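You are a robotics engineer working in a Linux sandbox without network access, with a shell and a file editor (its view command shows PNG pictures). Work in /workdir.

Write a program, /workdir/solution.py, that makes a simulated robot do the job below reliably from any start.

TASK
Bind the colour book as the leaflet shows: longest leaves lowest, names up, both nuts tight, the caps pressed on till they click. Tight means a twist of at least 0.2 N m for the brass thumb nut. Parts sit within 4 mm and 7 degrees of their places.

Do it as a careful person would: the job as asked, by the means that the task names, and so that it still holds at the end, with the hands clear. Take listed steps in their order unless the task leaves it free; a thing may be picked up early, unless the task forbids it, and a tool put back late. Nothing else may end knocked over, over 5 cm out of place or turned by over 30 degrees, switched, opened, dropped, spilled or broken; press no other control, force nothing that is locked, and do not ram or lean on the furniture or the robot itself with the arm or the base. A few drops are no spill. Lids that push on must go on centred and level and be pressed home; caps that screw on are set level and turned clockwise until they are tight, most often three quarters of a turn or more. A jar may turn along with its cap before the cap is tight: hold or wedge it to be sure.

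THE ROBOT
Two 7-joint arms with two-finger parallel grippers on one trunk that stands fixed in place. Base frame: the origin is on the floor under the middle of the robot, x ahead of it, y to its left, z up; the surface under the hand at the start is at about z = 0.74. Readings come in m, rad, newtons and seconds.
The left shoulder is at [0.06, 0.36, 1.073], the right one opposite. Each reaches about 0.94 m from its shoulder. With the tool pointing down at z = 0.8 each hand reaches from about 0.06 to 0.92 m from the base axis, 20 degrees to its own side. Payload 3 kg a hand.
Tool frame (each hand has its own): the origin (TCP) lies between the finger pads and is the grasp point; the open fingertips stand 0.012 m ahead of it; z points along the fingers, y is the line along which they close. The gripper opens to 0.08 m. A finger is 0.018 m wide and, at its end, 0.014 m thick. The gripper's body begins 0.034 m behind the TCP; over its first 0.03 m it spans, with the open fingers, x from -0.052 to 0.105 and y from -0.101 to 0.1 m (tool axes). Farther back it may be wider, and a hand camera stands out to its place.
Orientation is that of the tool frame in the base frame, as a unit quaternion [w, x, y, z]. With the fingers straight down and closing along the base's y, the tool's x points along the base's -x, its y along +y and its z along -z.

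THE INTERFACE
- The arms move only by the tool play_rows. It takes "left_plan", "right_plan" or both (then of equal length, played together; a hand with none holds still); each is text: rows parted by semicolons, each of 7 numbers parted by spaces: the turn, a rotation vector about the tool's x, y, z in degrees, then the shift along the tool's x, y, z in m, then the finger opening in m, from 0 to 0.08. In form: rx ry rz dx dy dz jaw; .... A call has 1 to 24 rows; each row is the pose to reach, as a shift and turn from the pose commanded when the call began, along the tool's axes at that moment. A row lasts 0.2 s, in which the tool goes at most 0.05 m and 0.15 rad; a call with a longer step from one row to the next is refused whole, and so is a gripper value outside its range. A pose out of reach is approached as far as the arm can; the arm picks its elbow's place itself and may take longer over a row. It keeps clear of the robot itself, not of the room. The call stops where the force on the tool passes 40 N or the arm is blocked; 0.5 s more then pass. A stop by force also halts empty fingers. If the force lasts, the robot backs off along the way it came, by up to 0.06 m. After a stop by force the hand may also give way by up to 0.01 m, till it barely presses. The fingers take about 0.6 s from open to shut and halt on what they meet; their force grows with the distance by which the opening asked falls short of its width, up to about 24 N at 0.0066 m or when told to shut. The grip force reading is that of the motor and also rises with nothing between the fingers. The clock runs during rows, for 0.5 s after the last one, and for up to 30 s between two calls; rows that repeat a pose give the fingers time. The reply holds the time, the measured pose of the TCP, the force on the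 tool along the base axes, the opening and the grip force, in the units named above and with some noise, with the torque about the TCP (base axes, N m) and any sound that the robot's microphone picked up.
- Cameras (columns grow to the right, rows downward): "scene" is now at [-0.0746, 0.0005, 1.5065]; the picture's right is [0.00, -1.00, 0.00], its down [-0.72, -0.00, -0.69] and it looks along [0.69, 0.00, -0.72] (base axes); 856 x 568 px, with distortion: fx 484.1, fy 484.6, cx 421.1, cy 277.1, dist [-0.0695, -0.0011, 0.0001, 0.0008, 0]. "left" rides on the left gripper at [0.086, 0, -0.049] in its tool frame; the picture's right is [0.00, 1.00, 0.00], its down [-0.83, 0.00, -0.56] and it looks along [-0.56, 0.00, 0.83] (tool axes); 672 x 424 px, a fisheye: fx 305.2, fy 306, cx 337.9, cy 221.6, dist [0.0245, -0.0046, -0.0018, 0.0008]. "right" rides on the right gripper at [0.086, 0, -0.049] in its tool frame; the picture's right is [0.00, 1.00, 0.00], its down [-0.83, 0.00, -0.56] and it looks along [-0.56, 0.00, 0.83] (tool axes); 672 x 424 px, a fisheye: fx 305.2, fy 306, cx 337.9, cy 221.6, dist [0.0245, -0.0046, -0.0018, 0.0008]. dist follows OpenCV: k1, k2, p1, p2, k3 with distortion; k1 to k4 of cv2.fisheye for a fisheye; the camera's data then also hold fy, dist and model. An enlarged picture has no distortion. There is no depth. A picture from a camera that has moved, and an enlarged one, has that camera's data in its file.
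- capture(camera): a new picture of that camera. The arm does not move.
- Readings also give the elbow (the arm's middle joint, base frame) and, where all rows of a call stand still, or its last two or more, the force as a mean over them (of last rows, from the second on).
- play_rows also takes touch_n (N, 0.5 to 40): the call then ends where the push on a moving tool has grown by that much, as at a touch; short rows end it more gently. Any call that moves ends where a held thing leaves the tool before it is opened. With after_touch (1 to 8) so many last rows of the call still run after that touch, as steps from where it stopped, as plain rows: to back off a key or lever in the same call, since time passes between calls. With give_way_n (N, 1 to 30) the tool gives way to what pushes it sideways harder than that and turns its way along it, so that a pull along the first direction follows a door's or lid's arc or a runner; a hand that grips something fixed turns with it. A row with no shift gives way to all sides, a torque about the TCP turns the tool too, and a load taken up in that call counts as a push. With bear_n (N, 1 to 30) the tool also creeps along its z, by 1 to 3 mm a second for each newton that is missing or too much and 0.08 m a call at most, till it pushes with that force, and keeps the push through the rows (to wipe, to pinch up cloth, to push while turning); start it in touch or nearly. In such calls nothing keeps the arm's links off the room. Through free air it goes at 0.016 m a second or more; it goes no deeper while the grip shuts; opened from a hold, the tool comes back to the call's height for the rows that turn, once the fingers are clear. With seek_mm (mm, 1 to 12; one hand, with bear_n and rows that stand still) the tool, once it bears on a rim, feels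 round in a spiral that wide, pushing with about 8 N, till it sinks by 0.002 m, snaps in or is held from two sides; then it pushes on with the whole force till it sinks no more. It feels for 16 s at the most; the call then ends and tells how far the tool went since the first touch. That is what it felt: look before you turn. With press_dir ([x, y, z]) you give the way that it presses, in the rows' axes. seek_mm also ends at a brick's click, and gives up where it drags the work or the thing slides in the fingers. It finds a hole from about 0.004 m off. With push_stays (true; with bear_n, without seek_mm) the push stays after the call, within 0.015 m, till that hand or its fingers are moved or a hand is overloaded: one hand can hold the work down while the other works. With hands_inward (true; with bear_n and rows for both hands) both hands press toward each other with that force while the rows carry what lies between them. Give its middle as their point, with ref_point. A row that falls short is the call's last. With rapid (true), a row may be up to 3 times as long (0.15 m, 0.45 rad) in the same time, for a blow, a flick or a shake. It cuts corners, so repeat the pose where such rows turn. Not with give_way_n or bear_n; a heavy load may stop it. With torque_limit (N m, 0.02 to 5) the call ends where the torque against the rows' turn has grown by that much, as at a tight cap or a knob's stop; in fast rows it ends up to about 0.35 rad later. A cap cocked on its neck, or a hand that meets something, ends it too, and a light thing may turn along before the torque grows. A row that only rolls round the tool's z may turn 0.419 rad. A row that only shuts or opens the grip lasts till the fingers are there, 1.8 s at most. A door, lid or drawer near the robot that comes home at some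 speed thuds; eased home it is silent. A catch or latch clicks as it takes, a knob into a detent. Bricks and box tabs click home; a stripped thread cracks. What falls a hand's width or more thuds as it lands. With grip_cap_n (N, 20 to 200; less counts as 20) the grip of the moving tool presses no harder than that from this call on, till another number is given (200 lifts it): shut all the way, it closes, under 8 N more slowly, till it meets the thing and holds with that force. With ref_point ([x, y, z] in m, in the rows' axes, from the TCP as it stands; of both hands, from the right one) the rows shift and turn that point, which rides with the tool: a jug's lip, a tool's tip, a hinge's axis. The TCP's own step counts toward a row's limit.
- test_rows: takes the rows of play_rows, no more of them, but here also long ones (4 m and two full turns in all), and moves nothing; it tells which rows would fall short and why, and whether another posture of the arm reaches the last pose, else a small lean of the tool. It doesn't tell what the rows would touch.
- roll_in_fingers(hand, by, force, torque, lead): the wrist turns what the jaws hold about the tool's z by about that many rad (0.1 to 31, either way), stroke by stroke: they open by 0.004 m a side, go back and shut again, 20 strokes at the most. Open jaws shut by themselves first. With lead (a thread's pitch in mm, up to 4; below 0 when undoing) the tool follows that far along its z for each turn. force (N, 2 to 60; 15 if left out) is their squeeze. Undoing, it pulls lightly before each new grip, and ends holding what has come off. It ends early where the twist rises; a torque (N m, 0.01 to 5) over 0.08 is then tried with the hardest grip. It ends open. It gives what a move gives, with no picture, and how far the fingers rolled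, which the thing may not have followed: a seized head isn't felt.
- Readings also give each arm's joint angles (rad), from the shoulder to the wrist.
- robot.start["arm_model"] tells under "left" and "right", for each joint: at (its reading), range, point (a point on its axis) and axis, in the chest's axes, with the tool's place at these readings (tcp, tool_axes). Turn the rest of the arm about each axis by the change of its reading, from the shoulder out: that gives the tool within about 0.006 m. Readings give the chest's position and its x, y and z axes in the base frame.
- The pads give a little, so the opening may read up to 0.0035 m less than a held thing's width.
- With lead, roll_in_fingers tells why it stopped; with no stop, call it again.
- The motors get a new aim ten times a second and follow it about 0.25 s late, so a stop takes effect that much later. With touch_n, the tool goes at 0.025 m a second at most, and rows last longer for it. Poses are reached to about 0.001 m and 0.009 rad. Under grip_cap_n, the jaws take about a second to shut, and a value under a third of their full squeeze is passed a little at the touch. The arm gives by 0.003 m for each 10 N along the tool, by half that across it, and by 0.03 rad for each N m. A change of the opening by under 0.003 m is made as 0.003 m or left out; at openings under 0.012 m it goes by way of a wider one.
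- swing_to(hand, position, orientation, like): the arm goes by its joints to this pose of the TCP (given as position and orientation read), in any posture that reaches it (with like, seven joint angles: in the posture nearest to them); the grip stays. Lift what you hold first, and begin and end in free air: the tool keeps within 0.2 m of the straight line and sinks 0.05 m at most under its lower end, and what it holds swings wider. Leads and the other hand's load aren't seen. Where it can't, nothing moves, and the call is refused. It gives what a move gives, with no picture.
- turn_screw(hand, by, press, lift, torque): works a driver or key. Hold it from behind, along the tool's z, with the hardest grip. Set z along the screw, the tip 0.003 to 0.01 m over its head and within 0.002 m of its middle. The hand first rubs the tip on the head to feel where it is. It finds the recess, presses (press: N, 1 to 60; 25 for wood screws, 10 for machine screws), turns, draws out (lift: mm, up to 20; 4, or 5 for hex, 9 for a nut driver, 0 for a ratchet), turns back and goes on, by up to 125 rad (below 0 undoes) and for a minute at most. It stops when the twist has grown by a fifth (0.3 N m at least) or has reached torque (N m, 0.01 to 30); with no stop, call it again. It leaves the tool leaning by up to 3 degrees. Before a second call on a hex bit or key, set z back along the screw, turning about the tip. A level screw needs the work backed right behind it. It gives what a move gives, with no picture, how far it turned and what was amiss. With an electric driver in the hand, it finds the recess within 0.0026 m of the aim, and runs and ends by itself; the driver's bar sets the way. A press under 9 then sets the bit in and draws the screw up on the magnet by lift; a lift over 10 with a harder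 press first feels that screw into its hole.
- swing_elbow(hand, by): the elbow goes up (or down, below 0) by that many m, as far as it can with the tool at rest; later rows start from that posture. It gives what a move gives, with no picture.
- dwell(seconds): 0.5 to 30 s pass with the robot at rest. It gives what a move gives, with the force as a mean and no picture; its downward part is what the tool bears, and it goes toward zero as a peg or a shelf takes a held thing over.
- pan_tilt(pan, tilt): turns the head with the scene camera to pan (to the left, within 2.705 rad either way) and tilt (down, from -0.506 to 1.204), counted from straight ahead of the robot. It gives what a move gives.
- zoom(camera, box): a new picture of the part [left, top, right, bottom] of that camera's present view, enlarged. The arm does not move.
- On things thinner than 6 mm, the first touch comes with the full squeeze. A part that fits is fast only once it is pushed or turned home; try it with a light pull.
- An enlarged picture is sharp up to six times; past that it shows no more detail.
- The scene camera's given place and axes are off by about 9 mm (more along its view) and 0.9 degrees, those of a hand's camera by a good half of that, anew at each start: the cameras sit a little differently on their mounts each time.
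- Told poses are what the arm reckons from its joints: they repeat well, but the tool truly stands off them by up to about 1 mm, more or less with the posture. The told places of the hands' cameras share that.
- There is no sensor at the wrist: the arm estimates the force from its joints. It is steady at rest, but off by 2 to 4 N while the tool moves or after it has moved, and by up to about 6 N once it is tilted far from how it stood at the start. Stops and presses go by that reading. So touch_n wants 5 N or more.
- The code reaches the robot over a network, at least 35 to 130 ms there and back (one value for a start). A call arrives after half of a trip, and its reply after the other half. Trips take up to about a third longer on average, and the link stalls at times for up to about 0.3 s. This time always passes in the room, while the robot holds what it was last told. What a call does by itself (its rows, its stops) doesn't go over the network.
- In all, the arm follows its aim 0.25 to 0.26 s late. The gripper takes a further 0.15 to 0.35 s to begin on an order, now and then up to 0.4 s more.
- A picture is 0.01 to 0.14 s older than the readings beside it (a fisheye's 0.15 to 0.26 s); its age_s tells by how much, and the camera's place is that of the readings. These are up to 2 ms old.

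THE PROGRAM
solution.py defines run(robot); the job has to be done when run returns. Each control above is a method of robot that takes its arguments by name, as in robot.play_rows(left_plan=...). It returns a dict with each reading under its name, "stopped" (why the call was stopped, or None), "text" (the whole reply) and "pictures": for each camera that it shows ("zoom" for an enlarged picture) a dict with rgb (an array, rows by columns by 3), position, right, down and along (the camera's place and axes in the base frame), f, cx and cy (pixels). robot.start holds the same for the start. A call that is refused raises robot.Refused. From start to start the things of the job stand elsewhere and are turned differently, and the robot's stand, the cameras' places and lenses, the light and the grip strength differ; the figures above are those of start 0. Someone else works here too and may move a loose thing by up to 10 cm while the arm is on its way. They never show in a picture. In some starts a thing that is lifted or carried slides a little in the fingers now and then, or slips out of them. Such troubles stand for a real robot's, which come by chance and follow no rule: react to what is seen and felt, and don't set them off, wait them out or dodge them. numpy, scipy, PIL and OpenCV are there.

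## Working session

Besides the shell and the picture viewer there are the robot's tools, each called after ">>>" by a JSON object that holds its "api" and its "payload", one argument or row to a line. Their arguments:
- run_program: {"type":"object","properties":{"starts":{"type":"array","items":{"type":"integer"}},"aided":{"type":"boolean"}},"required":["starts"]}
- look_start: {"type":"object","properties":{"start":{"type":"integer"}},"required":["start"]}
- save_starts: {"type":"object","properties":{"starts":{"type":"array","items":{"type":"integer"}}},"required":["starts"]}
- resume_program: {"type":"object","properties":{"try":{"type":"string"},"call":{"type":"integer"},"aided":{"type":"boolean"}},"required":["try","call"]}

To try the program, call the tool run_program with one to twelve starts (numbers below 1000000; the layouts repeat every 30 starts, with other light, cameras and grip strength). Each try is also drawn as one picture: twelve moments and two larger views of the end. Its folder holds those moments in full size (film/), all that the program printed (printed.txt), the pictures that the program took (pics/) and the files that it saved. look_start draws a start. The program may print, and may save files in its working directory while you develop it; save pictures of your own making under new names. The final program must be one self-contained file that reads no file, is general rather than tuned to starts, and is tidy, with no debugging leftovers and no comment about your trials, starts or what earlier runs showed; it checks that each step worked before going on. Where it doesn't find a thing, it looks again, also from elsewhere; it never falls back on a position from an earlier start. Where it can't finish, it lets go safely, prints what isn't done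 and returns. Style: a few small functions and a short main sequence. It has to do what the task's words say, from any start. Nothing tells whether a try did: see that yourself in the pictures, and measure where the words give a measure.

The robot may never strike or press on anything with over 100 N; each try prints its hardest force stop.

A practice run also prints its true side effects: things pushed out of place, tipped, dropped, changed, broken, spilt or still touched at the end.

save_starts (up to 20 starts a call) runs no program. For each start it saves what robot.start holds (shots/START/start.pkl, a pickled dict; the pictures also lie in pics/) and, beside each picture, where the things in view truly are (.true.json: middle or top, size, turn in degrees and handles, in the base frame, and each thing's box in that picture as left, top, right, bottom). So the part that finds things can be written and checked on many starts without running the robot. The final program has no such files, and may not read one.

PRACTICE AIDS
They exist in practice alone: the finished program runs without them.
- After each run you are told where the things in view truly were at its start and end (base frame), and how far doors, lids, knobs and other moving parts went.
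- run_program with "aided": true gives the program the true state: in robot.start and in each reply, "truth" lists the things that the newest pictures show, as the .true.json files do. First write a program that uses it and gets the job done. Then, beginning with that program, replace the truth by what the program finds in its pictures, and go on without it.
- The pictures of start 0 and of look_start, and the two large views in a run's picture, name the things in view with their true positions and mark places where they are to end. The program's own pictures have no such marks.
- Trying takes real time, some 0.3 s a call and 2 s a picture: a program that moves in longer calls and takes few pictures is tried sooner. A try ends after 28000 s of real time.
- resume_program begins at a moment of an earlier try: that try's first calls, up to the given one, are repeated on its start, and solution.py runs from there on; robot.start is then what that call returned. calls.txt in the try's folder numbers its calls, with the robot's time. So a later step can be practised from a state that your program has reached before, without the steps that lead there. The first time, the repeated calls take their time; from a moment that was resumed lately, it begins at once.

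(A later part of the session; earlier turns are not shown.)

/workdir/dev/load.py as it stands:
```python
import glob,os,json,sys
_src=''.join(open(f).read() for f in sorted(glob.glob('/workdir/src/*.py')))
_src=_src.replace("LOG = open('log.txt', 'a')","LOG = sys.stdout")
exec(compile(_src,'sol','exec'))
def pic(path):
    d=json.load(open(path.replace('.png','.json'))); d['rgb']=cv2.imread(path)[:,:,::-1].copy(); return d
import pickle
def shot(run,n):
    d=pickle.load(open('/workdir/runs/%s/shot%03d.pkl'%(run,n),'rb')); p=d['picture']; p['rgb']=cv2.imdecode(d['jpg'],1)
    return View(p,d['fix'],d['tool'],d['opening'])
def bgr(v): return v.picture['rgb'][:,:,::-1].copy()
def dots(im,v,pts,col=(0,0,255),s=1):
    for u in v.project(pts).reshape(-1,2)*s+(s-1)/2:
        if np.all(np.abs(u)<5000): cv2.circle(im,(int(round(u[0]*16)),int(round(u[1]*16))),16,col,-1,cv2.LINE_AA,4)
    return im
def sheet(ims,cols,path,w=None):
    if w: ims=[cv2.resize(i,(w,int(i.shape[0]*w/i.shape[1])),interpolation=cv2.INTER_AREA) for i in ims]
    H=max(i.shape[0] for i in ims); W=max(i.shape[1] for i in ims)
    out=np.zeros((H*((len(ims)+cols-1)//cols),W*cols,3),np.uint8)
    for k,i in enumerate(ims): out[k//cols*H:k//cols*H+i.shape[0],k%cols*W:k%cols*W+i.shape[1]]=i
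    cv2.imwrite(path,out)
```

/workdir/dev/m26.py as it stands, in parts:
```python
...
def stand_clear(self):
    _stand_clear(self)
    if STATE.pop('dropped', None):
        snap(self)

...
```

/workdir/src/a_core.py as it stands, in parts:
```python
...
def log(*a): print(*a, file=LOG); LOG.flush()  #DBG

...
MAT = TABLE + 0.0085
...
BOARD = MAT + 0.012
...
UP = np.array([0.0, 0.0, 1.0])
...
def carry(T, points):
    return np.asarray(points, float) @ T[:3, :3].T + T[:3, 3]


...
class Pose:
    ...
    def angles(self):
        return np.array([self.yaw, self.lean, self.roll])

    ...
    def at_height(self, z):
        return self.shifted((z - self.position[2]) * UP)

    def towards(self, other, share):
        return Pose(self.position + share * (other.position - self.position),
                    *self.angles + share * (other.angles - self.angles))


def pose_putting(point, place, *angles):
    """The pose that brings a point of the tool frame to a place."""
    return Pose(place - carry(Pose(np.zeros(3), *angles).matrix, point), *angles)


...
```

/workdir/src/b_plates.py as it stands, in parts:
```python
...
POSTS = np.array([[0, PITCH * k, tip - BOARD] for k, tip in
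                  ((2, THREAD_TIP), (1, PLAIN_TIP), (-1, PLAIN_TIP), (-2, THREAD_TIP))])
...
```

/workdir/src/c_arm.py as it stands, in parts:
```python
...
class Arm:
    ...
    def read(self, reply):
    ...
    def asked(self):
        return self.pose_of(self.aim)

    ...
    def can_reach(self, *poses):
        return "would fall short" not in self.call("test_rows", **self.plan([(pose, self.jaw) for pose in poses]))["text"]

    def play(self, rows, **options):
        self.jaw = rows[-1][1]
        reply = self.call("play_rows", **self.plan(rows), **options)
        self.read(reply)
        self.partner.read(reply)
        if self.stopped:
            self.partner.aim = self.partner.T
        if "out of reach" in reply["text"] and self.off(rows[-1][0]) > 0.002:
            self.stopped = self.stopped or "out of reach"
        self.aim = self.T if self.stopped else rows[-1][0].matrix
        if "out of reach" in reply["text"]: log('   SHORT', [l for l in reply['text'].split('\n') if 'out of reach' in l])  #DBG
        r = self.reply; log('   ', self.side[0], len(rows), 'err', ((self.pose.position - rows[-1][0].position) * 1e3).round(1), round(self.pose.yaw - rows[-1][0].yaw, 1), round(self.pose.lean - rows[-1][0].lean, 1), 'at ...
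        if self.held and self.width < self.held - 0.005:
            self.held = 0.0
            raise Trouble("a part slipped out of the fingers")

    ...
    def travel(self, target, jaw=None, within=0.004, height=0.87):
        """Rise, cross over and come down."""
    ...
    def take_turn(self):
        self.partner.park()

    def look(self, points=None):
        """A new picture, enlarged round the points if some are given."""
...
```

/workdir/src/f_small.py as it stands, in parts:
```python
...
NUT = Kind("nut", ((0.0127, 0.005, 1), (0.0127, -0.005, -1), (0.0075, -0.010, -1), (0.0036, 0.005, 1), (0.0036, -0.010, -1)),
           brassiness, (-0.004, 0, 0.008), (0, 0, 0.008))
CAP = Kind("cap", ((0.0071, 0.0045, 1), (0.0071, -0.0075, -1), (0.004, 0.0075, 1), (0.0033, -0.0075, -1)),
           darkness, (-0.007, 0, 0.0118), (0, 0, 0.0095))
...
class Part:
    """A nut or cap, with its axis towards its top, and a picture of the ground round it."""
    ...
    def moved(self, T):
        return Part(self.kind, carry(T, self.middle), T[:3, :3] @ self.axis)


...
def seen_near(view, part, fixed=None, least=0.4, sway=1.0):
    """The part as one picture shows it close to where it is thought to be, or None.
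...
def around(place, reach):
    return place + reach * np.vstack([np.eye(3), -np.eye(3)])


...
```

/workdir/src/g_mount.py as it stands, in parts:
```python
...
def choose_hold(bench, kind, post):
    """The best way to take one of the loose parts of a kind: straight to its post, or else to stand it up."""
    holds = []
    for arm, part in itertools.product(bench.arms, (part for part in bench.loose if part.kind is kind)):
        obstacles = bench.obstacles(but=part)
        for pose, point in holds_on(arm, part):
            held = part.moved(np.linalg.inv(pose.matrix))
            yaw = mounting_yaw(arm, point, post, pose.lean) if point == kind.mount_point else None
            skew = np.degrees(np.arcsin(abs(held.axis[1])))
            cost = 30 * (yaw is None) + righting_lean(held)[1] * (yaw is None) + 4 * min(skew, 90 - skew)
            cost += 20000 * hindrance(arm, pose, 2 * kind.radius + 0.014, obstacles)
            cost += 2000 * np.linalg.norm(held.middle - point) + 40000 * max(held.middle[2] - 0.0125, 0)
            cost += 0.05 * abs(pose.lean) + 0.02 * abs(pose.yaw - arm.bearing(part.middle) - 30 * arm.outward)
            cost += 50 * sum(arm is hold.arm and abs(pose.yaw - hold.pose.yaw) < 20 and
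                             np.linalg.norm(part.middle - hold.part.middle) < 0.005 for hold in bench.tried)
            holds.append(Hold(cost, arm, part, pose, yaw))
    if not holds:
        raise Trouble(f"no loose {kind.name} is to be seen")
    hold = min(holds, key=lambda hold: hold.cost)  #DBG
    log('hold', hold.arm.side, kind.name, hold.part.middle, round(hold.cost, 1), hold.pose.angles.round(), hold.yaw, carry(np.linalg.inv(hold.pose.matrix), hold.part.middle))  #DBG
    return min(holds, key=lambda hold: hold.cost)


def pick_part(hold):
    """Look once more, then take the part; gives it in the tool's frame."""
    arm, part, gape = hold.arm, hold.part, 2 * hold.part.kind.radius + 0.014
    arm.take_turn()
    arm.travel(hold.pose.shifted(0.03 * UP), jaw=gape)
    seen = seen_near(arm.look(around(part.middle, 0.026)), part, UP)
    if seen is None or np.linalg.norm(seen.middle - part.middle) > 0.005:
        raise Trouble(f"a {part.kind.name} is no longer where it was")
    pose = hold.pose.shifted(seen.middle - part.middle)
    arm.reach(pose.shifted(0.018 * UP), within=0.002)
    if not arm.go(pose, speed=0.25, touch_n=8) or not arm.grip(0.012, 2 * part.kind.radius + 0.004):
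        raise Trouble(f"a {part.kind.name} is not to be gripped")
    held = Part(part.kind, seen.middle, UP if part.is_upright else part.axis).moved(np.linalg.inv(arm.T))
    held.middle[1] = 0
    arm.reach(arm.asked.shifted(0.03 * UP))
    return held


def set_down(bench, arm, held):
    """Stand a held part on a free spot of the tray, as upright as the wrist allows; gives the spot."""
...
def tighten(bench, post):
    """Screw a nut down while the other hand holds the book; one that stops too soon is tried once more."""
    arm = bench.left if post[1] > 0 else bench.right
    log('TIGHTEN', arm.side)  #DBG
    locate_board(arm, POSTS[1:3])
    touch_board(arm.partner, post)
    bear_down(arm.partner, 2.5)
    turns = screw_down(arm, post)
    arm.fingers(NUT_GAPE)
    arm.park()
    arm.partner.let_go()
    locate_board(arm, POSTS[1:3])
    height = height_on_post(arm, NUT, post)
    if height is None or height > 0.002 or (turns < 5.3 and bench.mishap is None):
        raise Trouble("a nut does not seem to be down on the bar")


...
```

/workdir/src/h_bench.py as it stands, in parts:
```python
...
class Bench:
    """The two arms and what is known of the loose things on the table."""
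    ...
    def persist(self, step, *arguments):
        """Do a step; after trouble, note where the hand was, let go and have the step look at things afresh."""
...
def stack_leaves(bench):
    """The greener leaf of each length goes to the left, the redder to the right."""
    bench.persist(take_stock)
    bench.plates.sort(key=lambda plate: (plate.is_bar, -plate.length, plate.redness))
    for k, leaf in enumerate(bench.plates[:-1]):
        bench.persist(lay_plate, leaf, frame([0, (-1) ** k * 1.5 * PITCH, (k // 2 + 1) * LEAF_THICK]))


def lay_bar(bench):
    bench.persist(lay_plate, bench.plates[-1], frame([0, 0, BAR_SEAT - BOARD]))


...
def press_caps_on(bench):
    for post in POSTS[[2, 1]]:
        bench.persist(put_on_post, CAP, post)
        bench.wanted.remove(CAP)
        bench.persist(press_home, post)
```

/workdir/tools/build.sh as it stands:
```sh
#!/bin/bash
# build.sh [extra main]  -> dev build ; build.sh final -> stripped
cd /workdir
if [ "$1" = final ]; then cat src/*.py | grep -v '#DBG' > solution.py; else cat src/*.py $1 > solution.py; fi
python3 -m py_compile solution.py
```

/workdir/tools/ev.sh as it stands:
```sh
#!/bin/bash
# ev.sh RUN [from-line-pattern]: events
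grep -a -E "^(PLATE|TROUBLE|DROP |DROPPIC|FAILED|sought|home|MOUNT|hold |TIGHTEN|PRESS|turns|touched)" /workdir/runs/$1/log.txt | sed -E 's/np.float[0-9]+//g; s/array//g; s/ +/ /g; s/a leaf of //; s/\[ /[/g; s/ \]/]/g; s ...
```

```bash
cd /workdir; for r in 053_start0 053_start5 061_start2 061_start18; do echo "== $r"; grep -a -E "^(X|turns)" runs/$r/log.txt | grep -B11 "^turns" | grep -v "^X 99" | awk '{if($1=="X") printf("%s:w%s,m%s ",$2,substr($3,4),$4); else print $0}'; done; for r in runs/05[3-9]* runs/061*; do echo -n "$r "; grep -a -o "w 0.04[0-9]* 2[0-9.]*\|w 0.04[0-9]* 1[0-9.]*" $r/log.txt | awk '{s+=$3;n++} END {print s/n}'; done
```

```text
== 053_start0
16:w247,m-0.08 32:w247,m-0.12 48:w247,m0.07 64:w247,m-0.06 80:w247,m0.18 96:w247,m0.19 0:w252,m-0.07 16:w247,m0.38 32:w247,m0.31 48:w264,m0.27 turns 6.4
--
0:w252,m0.07 16:w247,m0.1 32:w247,m0.07 48:w247,m0.0 64:w247,m0.06 80:w247,m0.23 96:w247,m0.15 0:w252,m-0.1 16:w247,m0.33 32:w254,m0.25 turns 6.399999999999999
== 053_start5
16:w245,m-0.04 32:w245,m0.03 48:w245,m0.12 64:w245,m-0.11 80:w245,m0.01 96:w245,m0.11 0:w251,m-0.11 16:w245,m0.19 32:w245,m0.43 48:w257,m0.24 turns 6.4
--
32:w245,m-0.01 48:w245,m0.0 64:w245,m-0.2 80:w245,m-0.04 96:w245,m-0.04 0:w251,m-0.24 16:w245,m0.16 32:w245,m0.11 48:w248,m0.26 64:w264,m0.02 turns 6.4
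== 061_start2
48:w246,m0.07 0:w246,m0.11 16:w246,m-0.01 32:w246,m0.06 48:w246,m0.27 0:w246,m0.08 16:w246,m0.28 32:w246,m0.55 48:w259,m0.23 turns 6.4
--
48:w243,m-0.01 0:w24,m-0.25 16:w24,m0.01 32:w24,m-0.2 48:w24,m0.26 0:w243,m-0.35 16:w243,m0.25 32:w248,m0.22 48:w259,m0.08 turns 6.400000000000001
== 061_start18
0:w251,m-0.07 16:w246,m-0.1 32:w246,m-0.03 48:w246,m0.12 64:w246,m0.16 80:w246,m0.26 96:w246,m0.49 0:w251,m0.07 16:w249,m0.31 32:w263,m0.25 turns 6.4
--
32:w246,m0.09 48:w245,m0.21 0:w246,m0.11 16:w246,m0.12 32:w245,m0.15 48:w245,m0.31 0:w246,m0.02 16:w245,m0.21 32:w252,m0.38 turns 6.4
runs/053_start0 23.9588
runs/053_start5 29.3
runs/054_start1 runs/054_start3 runs/055_start1 28.9
runs/055_start3 runs/056_start1 28.9538
runs/056_start3 runs/057_start1 28.9947
runs/057_start2 28.9853
runs/058_start1 28.9487
runs/058_start4 27.0063
runs/059_start12 20.9603
runs/059_start2 29.0063
runs/061_start18 24.0468
runs/061_start2 29.0484awk: cmd. line:1: fatal: division by zero attempted
awk: cmd. line:1: fatal: division by zero attempted
awk: cmd. line:1: fatal: division by zero attempted
awk: cmd. line:1: fatal: division by zero attempted
```

```bash
cd /workdir; grep -a -E "^(X|turns)" runs/059_start2/log.txt | grep -v "^X 99" | tail -42 | awk '{if($1=="X") printf("%s:w%s,m%s ",$2,substr($3,4),$4); else print $0}'; grep -a "on post" runs/061_start*/log.txt | cut -c1-80; ls runs/061_start18 | grep -v shot; ls runs/061_start18/pics | tail -3
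```

```text
32:w246,m0.09 48:w246,m0.11 0:w246,m0.07 16:w246,m-0.06 32:w246,m0.04 48:w246,m-0.08 0:w246,m0.12 16:w246,m0.16 32:w246,m0.13 48:w246,m0.05 0:w246,m0.06 16:w246,m0.14 32:w246,m0.01 48:w246,m0.03 0:w246,m0.06 16:w246,m0.15 32:w246,m0.3 48:w246,m0.43 0:w246,m0.01 16:w251,m0.58 32:w262,m0.32 turns 6.399999999999999
0:w254,m0.08 16:w251,m0.6 32:w262,m0.26 turns 0.0
0:w257,m0.09 16:w248,m0.41 32:w262,m0.33 turns 0.0
0:w259,m-0.03 16:w248,m0.5 32:w262,m0.25 turns 0.0
0:w259,m-0.03 16:w246,m0.48 32:w262,m0.38 turns 0.0
0:w259,m0.04 16:w246,m0.57 32:w262,m0.37 turns 0.0
runs/061_start18/log.txt:   on post [-0.0025 -0.0655  6.1095]
runs/061_start18/log.txt:   on post None
runs/061_start18/log.txt:   on post [ 0.0015 -0.0516  5.3076]
runs/061_start18/log.txt:   on post [ 0.0204 -0.5695 -1.2893]
runs/061_start18/log.txt:   on post [ 0.0017  0.0428 -0.2933]
runs/061_start18/log.txt:   on post None
runs/061_start18/log.txt:   on post [-0.0036 -0.1006  6.0117]
runs/061_start18/log.txt:   on post None
runs/061_start18/log.txt:   on post None
runs/061_start18/log.txt:   on post [-0.046   1.1218  4.2959]
runs/061_start2/log.txt:   on post [ 0.0022 -0.1702  6.6859]
runs/061_start2/log.txt:   on post [-0.0014 -0.1462  5.3459]
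runs/061_start2/log.txt:   on post [ 0.002  -0.2458 -1.1904]
runs/061_start2/log.txt:   on post [ 0.0054 -0.3157  1.2144]
runs/061_start2/log.txt:   on post None
runs/061_start2/log.txt:   on post [0.0016 0.1059 5.5796]
runs/061_start2/log.txt:   on post None
runs/061_start2/log.txt:   on post [-0.1758 -0.1917  5.6798]
calls.txt
drop01.jpg
drop02.jpg
film
film.png
log.txt
pics
printed.txt
solution.py
804_zoom.png
809_zoom.json
809_zoom.png
```

```bash
cd /workdir; python3 - <<'E'
p='src/g_mount.py'; s=open(p).read()
s=s.replace("height is None or height > 0.002 or","height is None or height > 0.003 or")
old=s[s.index("    hold = min(holds, key=lambda hold: hold.cost)  #DBG"):s.index("def pick_part")]
new='''    holds.sort(key=lambda hold: hold.cost)
    hold = next((hold for hold in holds[:8] if hold.arm.can_come_down_to(hold.pose)), holds[0])
    log('hold', hold.arm.side, kind.name, hold.part.middle, round(hold.cost, 1), [h is hold for h in holds].index(True), hold.pose.angles.round(), hold.yaw, carry(np.linalg.inv(hold.pose.matrix), hold.part.middle))  #DBG
    return hold


'''
s=s.replace(old,new); open(p,'w').write(s)
p='src/c_arm.py'; s=open(p).read()
old='''    def play(self, rows'''
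new='''    def can_come_down_to(self, pose):
        self.take_turn()
        return self.can_reach(*(self.asked.towards(pose.at_height(0.87), share) for share in (0.3, 0.65, 1)), pose)

    def play(self, rows'''
s=s.replace(old,new); open(p,'w').write(s)
E
cat > dev/m27.py <<'E'


import builtins, dataclasses
def print(*a, **k):
    if k: builtins.print(*a, **k)

_slip, _height = slip_over, height_on_post
def slip_over(bench, arm, held, post, yaw):
    if held.kind is CAP:
        return _slip(bench, arm, held, post, yaw)
    spot = carry(bench.board, [-0.02 - 0.1 * (post[1] > 0), 0.14 * arm.outward, MAT - BOARD]) if arm.side == 'left' else None
    arm.travel(pose_putting(held.middle, carry(arm.board, post + [-0.026, 0, 0.022]), yaw, arm.asked.lean))
    guess = held.moved(arm.T)
    seen = seen_near(arm.look(around(guess.middle, 0.03)), guess, UP, least=0.3, sway=0)
    log('   in hand', seen and (seen.middle - guess.middle) * 1e3)
    free = bench.free_spot
    bench.free_spot = lambda: [carry(l.rest, [0.004 - l.length / 2, 0, 0]) * [1, 1, 0] + MAT * UP for l in sorted(bench.plates[:6], key=lambda l: -l.rest[1, 3] * arm.outward)][int(post[1] > 0)]
    spot = set_down(bench, arm, held)
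    del bench.free_spot
    bench.loose.append(Part(dataclasses.replace(NUT, name='old'), spot + 0.01 * UP, UP))
    return True

def height_on_post(arm, kind, post):
    return _height(arm, kind, post) if kind is CAP else (None if BENCH[0].mishap is not None and not BENCH[0].loose else 0.006)

def run(robot):
    global BENCH
    bench = Bench(robot); BENCH = [bench]
    try:
        stack_leaves(bench)
        lay_bar(bench)
        for post in POSTS[[3, 0]]:
            bench.persist(put_on_post, NUT, post)
            bench.wanted.remove(NUT)
        press_caps_on(bench)
        builtins.print('bound')
    except (Trouble, KeyError) as trouble:
        log('FAILED', trouble)
    bench.stand_clear()
E
tools/build.sh dev/m27.py && echo ok
```

```text
ok
```

>>> {"api": "run_program", "payload": {
  "starts": [40,41,43,37]
}}

```text
start 40: the program ran to its end; ended at 834 s after 437 calls; force stops 0; side effects: none; picture: runs/062_start40/film.png
truly, at the start (base frame, m): clay shade leaf middle [0.796, 0.322, 0.759], turned -90.0 degrees; sage shade leaf middle [0.653, 0.322, 0.759], turned -90.0 degrees; pine shade leaf middle [0.781, 0.248, 0.759], turned -90.0 degrees; mist shade leaf middle [0.638, 0.248, 0.759], turned -90.0 degrees; peach shade leaf middle [0.819, 0.174, 0.759], turned -90.0 degrees; brick shade leaf middle [0.676, 0.174, 0.759], turned -90.0 degrees; moss shade leaf middle [0.804, 0.1, 0.759], turned -90.0 degrees; amber shade leaf middle [0.661, 0.1, 0.759], turned -90.0 degrees; willow shade leaf middle [0.818, -0.16, 0.759], turned -90.0 degrees; ivy shade leaf middle [0.675, -0.16, 0.759], turned -90.0 degrees; rust shade leaf middle [0.781, -0.234, 0.759], turned -90.0 degrees; shell shade leaf middle [0.638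, -0.234, 0.759], turned -90.0 degrees; fern shade leaf middle [0.796, -0.308, 0.759], turned -90.0 degrees; apricot shade leaf middle [0.653, -0.308, 0.759], turned -90.0 degrees; clamp bar middle [0.588, -0.03, 0.76], turned -90.0 degrees; brass thumb nut middle [0.575, -0.376, 0.756], turned 63.0 degrees
truly, at the end (base frame, m): clay shade leaf middle [0.734, -0.066, 0.773], turned -90.0 degrees; sage shade leaf middle [0.748, 0.006, 0.783], turned -90.0 degrees; pine shade leaf middle [0.718, 0.006, 0.763], turned -90.0 degrees; mist shade leaf middle [0.763, 0.006, 0.793], turned -90.0 degrees; peach shade leaf middle [0.755, -0.066, 0.788], turned -90.0 degrees; brick shade leaf middle [0.725, -0.066, 0.768], turned -90.0 degrees; moss shade leaf middle [0.741, 0.006, 0.778], turned -90.0 degrees; amber shade leaf middle [0.741, -0.066, 0.778], turned -90.0 degrees; willow shade leaf middle [0.756, 0.006, 0.788], turned -90.0 degrees; ivy shade leaf middle [0.726, 0.006, 0.768], turned -90.0 degrees; rust shade leaf middle [0.718, -0.067, 0.763], turned -90.0 degrees; shell shade leaf middle [0.763, -0.066, 0.793], turned -90.0 degrees; fern shade leaf middle [0.734, 0.005, 0.773], turned -90.0 degrees; apricot shade leaf middle [0.748, -0.066, 0.783], turned -90.0 degrees; clamp bar middle [0.588, -0.03, 0.76], turned -90.0 degrees; brass thumb nut middle [0.575, -0.376, 0.756], turned 63.0 degrees

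start 41: the program ran to its end; ended at 906 s after 544 calls; force stops 0; side effects: none; picture: runs/062_start41/film.png
truly, at the start (base frame, m): clay shade leaf middle [0.796, 0.372, 0.759], turned -90.0 degrees; sage shade leaf middle [0.653, 0.372, 0.759], turned -90.0 degrees; pine shade leaf middle [0.781, 0.298, 0.759], turned -90.0 degrees; mist shade leaf middle [0.638, 0.298, 0.759], turned -90.0 degrees; peach shade leaf middle [0.819, 0.224, 0.759], turned -90.0 degrees; brick shade leaf middle [0.676, 0.224, 0.759], turned -90.0 degrees; moss shade leaf middle [0.804, 0.15, 0.759], turned -90.0 degrees; amber shade leaf middle [0.661, 0.15, 0.759], turned -90.0 degrees; willow shade leaf middle [0.818, -0.11, 0.759], turned -90.0 degrees; ivy shade leaf middle [0.675, -0.11, 0.759], turned -90.0 degrees; rust shade leaf middle [0.781, -0.184, 0.759], turned -90.0 degrees; shell shade leaf middle [0.638, -0.184, 0.759], turned -90.0 degrees; fern shade leaf middle [0.796, -0.258, 0.759], turned -90.0 degrees; apricot shade leaf middle [0.653, -0.258, 0.759], turned -90.0 degrees; clamp bar middle [0.588, 0.02, 0.76], turned -90.0 degrees; brass thumb nut middle [0.899, -0.196, 0.75], turned 74.0 degrees
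truly, at the end (base frame, m): clay shade leaf middle [0.734, -0.016, 0.773], turned -90.0 degrees; sage shade leaf middle [0.749, 0.056, 0.783], turned -90.0 degrees; pine shade leaf middle [0.719, 0.055, 0.763], turned -89.0 degrees; mist shade leaf middle [0.763, 0.055, 0.793], turned -90.0 degrees; peach shade leaf middle [0.755, -0.017, 0.788], turned -90.0 degrees; brick shade leaf middle [0.726, -0.017, 0.768], turned -90.0 degrees; moss shade leaf middle [0.741, 0.055, 0.778], turned -90.0 degrees; amber shade leaf middle [0.741, -0.017, 0.778], turned -90.0 degrees; willow shade leaf middle [0.756, 0.055, 0.788], turned -90.0 degrees; ivy shade leaf middle [0.726, 0.056, 0.768], turned -90.0 degrees; rust shade leaf middle [0.719, -0.016, 0.763], turned -90.0 degrees; shell shade leaf middle [0.763, -0.017, 0.793], turned -90.0 degrees; fern shade leaf middle [0.734, 0.055, 0.773], turned -90.0 degrees; apricot shade leaf middle [0.748, -0.016, 0.783], turned -90.0 degrees; clamp bar middle [0.782, 0.019, 0.799], turned -91.0 degrees; brass thumb nut middle [0.771, -0.185, 0.756], turned 68.0 degrees
bound

start 43: the program ran to its end; ended at 892 s after 554 calls; force stops 0; side effects: none; picture: runs/062_start43/film.png
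truly, at the start (base frame, m): clay shade leaf middle [0.796, 0.372, 0.759], turned -90.0 degrees; sage shade leaf middle [0.653, 0.372, 0.759], turned -90.0 degrees; pine shade leaf middle [0.781, 0.298, 0.759], turned -90.0 degrees; mist shade leaf middle [0.638, 0.298, 0.759], turned -90.0 degrees; peach shade leaf middle [0.819, 0.224, 0.759], turned -90.0 degrees; brick shade leaf middle [0.676, 0.224, 0.759], turned -90.0 degrees; moss shade leaf middle [0.804, 0.15, 0.759], turned -90.0 degrees; amber shade leaf middle [0.661, 0.15, 0.759], turned -90.0 degrees; willow shade leaf middle [0.818, -0.11, 0.759], turned -90.0 degrees; ivy shade leaf middle [0.675, -0.11, 0.759], turned -90.0 degrees; rust shade leaf middle [0.781, -0.184, 0.759], turned -90.0 degrees; shell shade leaf middle [0.638, -0.184, 0.759], turned -90.0 degrees; fern shade leaf middle [0.796, -0.258, 0.759], turned -90.0 degrees; apricot shade leaf middle [0.653, -0.258, 0.759], turned -90.0 degrees; clamp bar middle [0.588, 0.02, 0.76], turned -90.0 degrees; brass thumb nut middle [0.898, -0.21, 0.751], turned -106.0 degrees
truly, at the end (base frame, m): clay shade leaf middle [0.733, -0.016, 0.773], turned -90.0 degrees; sage shade leaf middle [0.748, 0.056, 0.783], turned -91.0 degrees; pine shade leaf middle [0.719, 0.055, 0.763], turned -90.0 degrees; mist shade leaf middle [0.763, 0.055, 0.793], turned -90.0 degrees; peach shade leaf middle [0.756, -0.016, 0.788], turned -90.0 degrees; brick shade leaf middle [0.725, -0.017, 0.768], turned -90.0 degrees; moss shade leaf middle [0.741, 0.055, 0.778], turned -90.0 degrees; amber shade leaf middle [0.74, -0.016, 0.778], turned -90.0 degrees; willow shade leaf middle [0.756, 0.056, 0.788], turned -90.0 degrees; ivy shade leaf middle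 [0.726, 0.055, 0.768], turned -90.0 degrees; rust shade leaf middle [0.718, -0.016, 0.763], turned -91.0 degrees; shell shade leaf middle [0.763, -0.017, 0.793], turned -90.0 degrees; fern shade leaf middle [0.734, 0.055, 0.773], turned -90.0 degrees; apricot shade leaf middle [0.748, -0.017, 0.783], turned -90.0 degrees; clamp bar middle [0.782, 0.019, 0.799], turned -91.0 degrees; brass thumb nut middle [0.771, 0.298, 0.756], turned 108.0 degrees
bound

start 37: the program ran to its end; ended at 896 s after 544 calls; force stops 0; side effects: none; picture: runs/062_start37/film.png
truly, at the start (base frame, m): clay shade leaf middle [0.796, 0.322, 0.759], turned -90.0 degrees; sage shade leaf middle [0.653, 0.322, 0.759], turned -90.0 degrees; pine shade leaf middle [0.781, 0.248, 0.759], turned -90.0 degrees; mist shade leaf middle [0.638, 0.248, 0.759], turned -90.0 degrees; peach shade leaf middle [0.819, 0.174, 0.759], turned -90.0 degrees; brick shade leaf middle [0.676, 0.174, 0.759], turned -90.0 degrees; moss shade leaf middle [0.804, 0.1, 0.759], turned -90.0 degrees; amber shade leaf middle [0.661, 0.1, 0.759], turned -90.0 degrees; willow shade leaf middle [0.818, -0.16, 0.759], turned -90.0 degrees; ivy shade leaf middle [0.675, -0.16, 0.759], turned -90.0 degrees; rust shade leaf middle [0.781, -0.234, 0.759], turned -90.0 degrees; shell shade leaf middle [0.638, -0.234, 0.759], turned -90.0 degrees; fern shade leaf middle [0.796, -0.308, 0.759], turned -90.0 degrees; apricot shade leaf middle [0.653, -0.308, 0.759], turned -90.0 degrees; clamp bar middle [0.588, -0.03, 0.76], turned -90.0 degrees; brass thumb nut middle [0.766, -0.49, 0.747], turned 140.0 degrees
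truly, at the end (base frame, m): clay shade leaf middle [0.733, -0.066, 0.773], turned -90.0 degrees; sage shade leaf middle [0.749, 0.005, 0.783], turned -90.0 degrees; pine shade leaf middle [0.719, 0.005, 0.763], turned -90.0 degrees; mist shade leaf middle [0.764, 0.006, 0.793], turned -90.0 degrees; peach shade leaf middle [0.756, -0.067, 0.788], turned -90.0 degrees; brick shade leaf middle [0.726, -0.066, 0.768], turned -90.0 degrees; moss shade leaf middle [0.742, 0.005, 0.778], turned -90.0 degrees; amber shade leaf middle [0.741, -0.066, 0.778], turned -91.0 degrees; willow shade leaf middle [0.756, 0.005, 0.788], turned -89.0 degrees; ivy shade leaf middle [0.726, 0.005, 0.768], turned -90.0 degrees; rust shade leaf middle [0.719, -0.066, 0.763], turned -90.0 degrees; shell shade leaf middle [0.764, -0.067, 0.793], turned -90.0 degrees; fern shade leaf middle [0.734, 0.005, 0.773], turned -90.0 degrees; apricot shade leaf middle [0.749, -0.067, 0.783], turned -90.0 degrees; clamp bar middle [0.782, -0.031, 0.799], turned -90.0 degrees; brass thumb nut middle [0.772, -0.233, 0.756], turned 61.0 degrees
bound
```

```bash
cd /workdir; for s in 40 41 43 37; do echo "== $s"; tools/ev.sh 062_start$s | grep -v "^PLATE.*None$"; done; grep -a -A22 "^PLATE the bar" runs/062_start40/log.txt | head -60 | cut -c1-300
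```

```text
== 40
TROUBLE the bar is no longer where it was
PLATE the bar [0. 0. 0.042] [0.587 -0.028 0.760]
sought the bar [0.588 -0.029 0.764] [-0.2 -3.6 0.3] True 0
TROUBLE the bar is no longer where it was
PLATE the bar [0. 0. 0.042] [0.587 -0.026 0.760]
sought the bar [0.588 -0.029 0.764] [-0.2 -2.5 0.3] True 0
TROUBLE the bar is no longer where it was
PLATE the bar [0. 0. 0.042] [0.587 -0.027 0.760]
sought the bar [0.588 -0.029 0.764] [-0.2 -2.7 0.3] True 0
TROUBLE the bar is no longer where it was
PLATE the bar [0. 0. 0.042] [0.588 -0.026 0.760]
sought the bar [0.587 -0.029 0.764] [-0.2 -2.8 0.2] True 0
TROUBLE the bar is no longer where it was
PLATE the bar [0. 0. 0.042] [0.587 -0.026 0.760]
sought the bar [0.588 -0.029 0.764] [-0.2 -2. 0.3] True 0
TROUBLE the bar is no longer where it was
FAILED six attempts have failed
== 41
MOUNT nut [0. -0.048 0.056] None
hold right nut [0.859 -0.414 0.750] 1.9 0 [-69. 25. 0.] -0.362 [-0.004 0. 0.008]
MOUNT nut [0. 0.048 0.056] None
hold right nut [0.899 -0.195 0.753] 69.8 0 [-1. 30. 0.] None [-0.002 0. 0.012]
hold right nut [0.665 -0.112 0.759] 2.1 0 [37. 25. 0.] -0.362 [-0.004 0. 0.008]
MOUNT cap [0. -0.024 0.054] None
hold right cap [0.726 -0.420 0.748] 1.6 0 [-16. 25. 0.] -0.362 [-0.007 0. 0.011]
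PRESS right
MOUNT cap [0. 0.024 0.054] None
hold left cap [0.555 -0.186 0.757] 2.9 0 [65. 25. 0.] -0.139 [-0.007 0. 0.011]
PRESS left
== 43
MOUNT nut [0. -0.048 0.056] None
hold right nut [0.913 -0.290 0.750] 1.8 0 [-20. 33. 0.] -0.655 [-0.004 0. 0.008]
MOUNT nut [0. 0.048 0.056] None
hold right nut [0.900 -0.209 0.753] 63.6 0 [-1. 30. 0.] None [0. 0. 0.008]
hold left nut [0.669 -0.114 0.759] 1.5 1 [-22. 25. 0.] -0.655 [-0.004 0. 0.008]
MOUNT cap [0. -0.024 0.054] None
hold right cap [0.603 -0.377 0.757] 5.9 0 [4. 25. 0.] -0.655 [-0.007 0. 0.011]
PRESS right
MOUNT cap [0. 0.024 0.054] None
hold right cap [0.569 -0.358 0.757] 3.1 0 [-121. 25. 0.] -0.207 [-0.007 0. 0.011]
PRESS left
== 37
TROUBLE the bar and its posts are not to be made out
PLATE the bar [0. 0. 0.042] [0.738 -0.028 0.760]
sought the bar [0.589 -0.030 0.762] [0.1 -2.5 0.1] True 0
MOUNT nut [0. -0.048 0.056] None
hold right nut [0.668 -0.472 0.751] 2.8 0 [-7. 25. 0.] 0.120 [-0.004 0. 0.008]
MOUNT nut [0. 0.048 0.056] None
hold right nut [0.766 -0.489 0.750] 3.2 0 [-2. 25. 0.] 0.120 [-0.004 0. 0.008]
MOUNT cap [0. -0.024 0.054] None
hold right cap [0.583 -0.443 0.748] 2.4 0 [-94. 25. 0.] 0.120 [-0.007 0. 0.011]
PRESS right
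MOUNT cap [0. 0.024 0.054] None
hold right cap [0.885 -0.265 0.756] 8.9 0 [-46. 25. 0.] -0.214 [-0.007 0. 0.011]
PRESS right
PLATE the bar [0.    0.    0.042] None
grip right [ 0.    0.   -0.01] 25 0 0
    r 21 err [-0.2 -0.2 -0.1] -0.2 -0.0 at [ 0.6737 -0.0467  0.8409] -135 25 0.0 f [0.9 1.5 0.4] w 0.0296 0.0 j [ 0.7  1.1 -0.4  1.   0.2  1.5 -0.4] 520.2   
    r 21 err [ 0.5 -0.2  0.1] 0.1 0.1 at [ 0.5878 -0.0284  0.8411] -270 25 0.0 f [ 2.1 -1.2 -0.9] w 0.0296 0.1 j [ 1.   0.6 -0.5  2.   1.1  0.7  1.2] 525.0   
    r 5 err [-0.2  0.1 -0.1] 0.2 0.1 at [ 0.5871 -0.0281  0.7936] -270 25 -0.0 f [-2.4 -0.3  0.2] w 0.0296 0.0 j [ 1.   0.7 -0.5  2.   1.2  0.7  1.1] 526.6   
  shot 79
TROUBLE the bar is no longer where it was
    r 2 err [-0.1  0.  -0. ] 0.1 0.1 at [ 0.5871 -0.0281  0.7936] -270 25 -0.0 f [-2.3 -0.3  0.3] w 0.0365 0.1 j [ 1.   0.7 -0.5  2.   1.2  0.7  1.1] 528.1   
    r 7 err [-0.1  0.2  0.1] 0.0 0.0 at [ 0.587  -0.0279  0.9301] -270 25 -0.0 f [-1.   0.7 -0.6] w 0.0365 0.1 j [ 1.1  0.4 -0.6  2.   1.   0.8  1.4] 530.1   
    r 19 err [-0.2 -0.2 -0.1] -0.2 -0.0 at [ 0.6033 -0.2442  0.9549] -155 18 -0.1 f [-0.4  2.9  0.4] w 0.0365 0.1 j [ 0.8  0.4 -0.6  1.9  0.1  1.2 -0.3] 534.5   
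    r 19 err [-0.8 -0.1  0. ] -0.3 0.2 at [ 0.6192 -0.4601  0.98  ] -40 10 0.3 f [0.  0.6 0.5] w 0.0365 0.1 j [ 0.4  0.1 -0.6  2.2 -0.   0.6 -2.6] 538.8   
   swing [ 0.6202 -0.4591  0.9805] [-40.1501   9.8005  -0.0825] [-0.094, 0.112, -0.066, 2.222, -0.133, 0.667, -2.503] 540.5 None
PLATE the bar [0.    0.    0.042] [ 0.5871 -0.0281  0.7605]
    r 14 err [-1.2 -0.7 -0.6] 0.2 0.2 at [ 0.7465 -0.0257  0.8694] 0 28 0.1 f [ 0.7 -2.1  1.6] w 0.0365 0.1 j [ 0.4  0.8  0.   1.6 -0.6  0.4 -2.2] 543.9   
    r 4 err [-0.6 -0.  -0.2] 0.2 0.2 at [ 0.7471 -0.025   0.8403] 0 28 0.0 f [-0.9 -1.2  1.7] w 0.0365 0.0 j [ 0.4  0.8  0.   1.6 -0.6  0.4 -2.1] 545.2   
  shot 80
contrast 0.84
fit_board [ 0.7823 -0.0294  0.7619] 0.05 192 0.92
  shot 81
   seated None [0.68 0.   0.06 0.   0.5  0.38 0.22 0.44]
    r 5 err [-0.7 -0.9 -0.5] 0.0 0.0 at [ 0.7464 -0.0259  0.909 ] 0 28 0.0 f [ 0.1 -0.6 -0.2] w 0.0365 0.0 j [ 0.4  0.7  0.1  1.6 -0.6  0.4 -2.2] 548.4   
    r 7 err [ 0.  -0.5 -0.4] 0.1 0.1 at [ 0.5822 -0.0241  0.9091] 0 22 -0.2 f [ 0.9 -1.4  1.3] w 0.08 0.1 j [ 0.5  0.3  0.1  2.1 -0.7  0.4 -2. ] 550.4   
  shot 82
sight [ 0.5871 -0.0281  0.7605] (np.float64(1.0), array([ 0.588 , -0.0294,  0.7644]), array([-0.2, -5.1,  0.3])) (np.float64(1.0), array([ 0.588 , -0.0294,  0.7643]), array([179.7,   4.6,  -0.5])) (np.float64(1.0), array([ 0.588 , -0.0294,  0.7644]), array([-0.2, -4. ,  0.4]))
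    r 5 err [-0.5  0.  -0.4] 0.1 0.1 at [ 0.5707 -0.0249  0.8594] 0 22 -0.2 f [ 1.3 -0.4  2.1] w 0.08 0.1 j [ 0.6  0.4  0.   2.2 -0.8  0.3 -1.9] 564.4   
  shot 83
sight [ 0.588  -0.0294  0.7644] (np.float64(1.0), array([ 0.5881, -0.0295,  0.7641]), array([-0.2, -3.6,  0.3])) (np.float64(1.0), array([ 0.5881, -0.0295,  0.7641]), array([179.8,   3.3,  -0.2])) (np.float64(1.0), array([ 0.5881, -0.0295,  0.7642]), array([-0.2, -3.6,  0.2]))
sought the bar [ 0.5881 -0.0295  0.7641] [-0.2 -3.6  0.3] True 0
grip right [ 0.    0.   -0.01] 25 0 0
    r 21 err [-0.5 -0.4 -0.2] 0.1 -0.0 at [ 0.5789 -0.0263  0.8501] -135 24 -1.8 f [-0.6  1.6  1.6] w 0.03 0.0 j [ 0.7  0.7 -0.2  1.5  0.1  1.3 -0.2] 580.1   
    r 21 err [-0.1  0.1  0.4] 0.1 0.2 at [ 0.5877 -0.0267  0.8414] -270 25 -3.4 f [-0.2 -0.8  0.4] w 0.03 0.1 j [ 0.8  0.5 -0.3  2.   1.1  0.5  1.2] 584.9   
    r 5 err [-0.4  0.3 -0.1] -0.0 0.1 at [ 0.5874 -0.0265  0.7946] -270 25 -3.8 f [-0.6 -0.6  1.4] w 0.03 0.0 j [ 0.8  0.6 -0.2  2.   1.2  0.5  1.1] 586.5   
  shot 84
TROUBLE the bar is no longer where it was
    r 2 err [-0.3  0.1  0. ] -0.0 0.1 at [ 0.5874 -0.0266  0.7947] -270 25 -3.8 f [-0.6 -0.7  1.3] w 0.037 0.0 j [ 0.8  0.6 -0.2  2.   1.2  0.5  1.1] 588.0   
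--
PLATE the bar [0.    0.    0.042] [ 0.5874 -0.0265  0.7605]
    r 14 err [ 0.9 -0.5 -2.2] -0.1 -0.2 at [ 0.7485 -0.0255  0.8678] 0 28 -0.2 f [-0.1 -1.6  0. ] w 0.037 0.0 j [ 0.6  0.8 -0.2  1.6 -0.3  0.4 -2.3] 602.3   
    r 4 err [ 0.6 -0.5 -1.8] -0.1 -0.2 at [ 0.7482 -0.0255  0.8391] 0 28 -0.2 f [-0.6 -0.8  1.6] w 0.037 0.0 j [ 0.6  0.8 -0.2  1.6 -0.3  0.3 -2.3] 603.7   
  shot 85
contrast 0.85
fit_board [ 0.7824 -0.0293  0.7615] 0.07 192 0.95
  shot 86
   seated None [0.73 0.   0.12 0.   0.41 0.22 0.5  0.38]
    r 5 err [ 0.1  0.  -0.9] 0.0 0.0 at [ 0.7483 -0.0255  0.9086] 0 28 -0.2 f [-0.8 -0.5 -0.6] w 0.037 0.2 j [ 0.6  0.7 -0.2  1.6 -0.3  0.4 -2.4] 606.9   
    r 7 err [ 0.1  0.3 -0.2] 0.0 0.0 at [ 0.5826 -0.0217  0.9093] 0 22 0.1 f [ 0.5 -1.9  1. ] w 0.0798 0.0 j [ 0.8  0.4 -0.2  2.2 -0.4  0.3 -2.2] 608.8   
  shot 87
sight [ 0.5874 -0.0265  0.7605] (np.float64(1.0), array([ 0.5879, -0.0293,  0.7643]), array([-0.3, -6.3,  0.3])) (np.float64(1.0), array([ 0.5879, -0.0293,  0.7642]), array([179.8,   4.9,  -0.2])) (np.float64(0.78), array([0.5021, 0.0742, 0.7598]), array([ 17.6,  -3.6, -43. ])) (np.float64(1.0), arr
    r 5 err [-0.2  0.1 -0.6] 0.0 0.0 at [ 0.5709 -0.0247  0.8591] 0 22 0.0 f [-0.3 -0.9  2.2] w 0.0798 0.1 j [ 0.8  0.4 -0.2  2.2 -0.5  0.2 -2.1] 624.3   
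  shot 88
sight [ 0.5879 -0.0293  0.7643] (np.float64(1.0), array([ 0.5881, -0.0295,  0.764 ]), array([-0.2, -2.5,  0.3])) (np.float64(1.0), array([ 0.5881, -0.0295,  0.7639]), array([179.9,   2. ,  -0.3])) (np.float64(0.78), array([0.4733, 0.0236, 0.759 ]), array([177.7,  -7. ,  67.8])) (np.float64(0.77), ar
sought the bar [ 0.5881 -0.0295  0.764 ] [-0.2 -2.5  0.3] True 0
grip right [ 0.    0.   -0.01] 25 0 0
    r 21 err [-0.2  0.1 -0.2] -0.0 0.1 at [ 0.5792 -0.0257  0.85  ] -135 24 -1.2 f [0.6 3.  1.6] w 0.0302 0.0 j [ 1.   0.8 -0.5  1.5  0.3  1.3 -0.4] 639.1   
    r 21 err [ 0.  -0.1 -0.4] -0.1 0.1 at [ 0.5879 -0.0269  0.8406] -270 25 -2.3 f [-0.1 -0.5  0.2] w 0.0302 0.0 j [ 1.1  0.6 -0.6  2.   1.3  0.7  1.2] 643.9   
    r 5 err [-0.6 -0.2 -0.1] -0.1 0.1 at [ 0.5873 -0.027   0.7944] -270 25 -2.3 f [-0.9  0.1  1.6] w 0.0302 0.0 j [ 1.1  0.7 -0.6  2.   1.4  0.7  1.1] 645.4   
  shot 89
TROUBLE the bar is no longer where it was
    r 2 err [ 0.6 -0.  -0. ] -0.1 0.1 at [ 0.5883 -0.0269  0.7945] -270 25 -2.3 f [-1.8  0.2  1.1] w 0.0372 0.0 j [ 1.1  0.7 -0.6  2.   1.4  0.7  1.1] 647.0   
--
```

```bash
cd /workdir; grep -a -E "^(  shot|   in hand|fit_board|contrast|TROUBLE|PLATE the bar|pick 0.132)" runs/062_start37/log.txt | sed -n '/PLATE the bar/,$p' | head -36 | cut -c1-200; python3 - <<'E'
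exec(open('/workdir/dev/load.py').read())
sheet([bgr(shot('062_start40',n)) for n in (79,84)]+[bgr(shot('062_start37',n)) for n in (79,80,81,82)],3,'/tmp/s.png',600)
E
```

```text
PLATE the bar [0.    0.    0.042] None
  shot 79
pick 0.132 [ 0.5893 -0.0314  0.7623] 0.0549868880055653
  shot 80
   in hand None [0.83 1.   0.91 0.78 0.28 0.38]
contrast 0.78
fit_board [ 0.7841 -0.0313  0.7609] 0.13 96 0.92
  shot 81
   in hand None [0.89 1.   1.   0.72 0.16 0.62]
contrast 0.84
fit_board [ 0.7839 -0.0314  0.7608] 0.13 96 0.94
  shot 82
   in hand None [0.86 1.   0.96 0.72 0.34 0.56]
contrast 0.84
fit_board [ 0.784  -0.0312  0.7608] 0.03 96 0.83
TROUBLE the bar and its posts are not to be made out
PLATE the bar [0.    0.    0.042] [ 0.7387 -0.0287  0.7605]
  shot 83
contrast 0.81
fit_board [ 0.7829 -0.0312  0.7605] -0.19 192 0.95
  shot 84
  shot 85
  shot 86
  shot 87
pick 0.132 [ 0.5906 -0.0313  0.7623] 0.19765379429522964
  shot 88
   in hand None [0.86 1.   0.96 0.78 0.34 0.44]
contrast 0.76
fit_board [ 0.784  -0.0312  0.761 ] 0.13 96 0.84
  shot 89
   in hand None [0.81 1.   0.96 0.78 0.31 0.59]
contrast 0.86
fit_board [ 0.7842 -0.0313  0.7608] 0.08 96 0.91
  shot 90
   in hand [-0.1907  0.3806 -0.1028  1.3938 -0.0929  0.403 ] [0.83 1.   0.81 0.81 0.47 0.53]
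contrast 0.88
```

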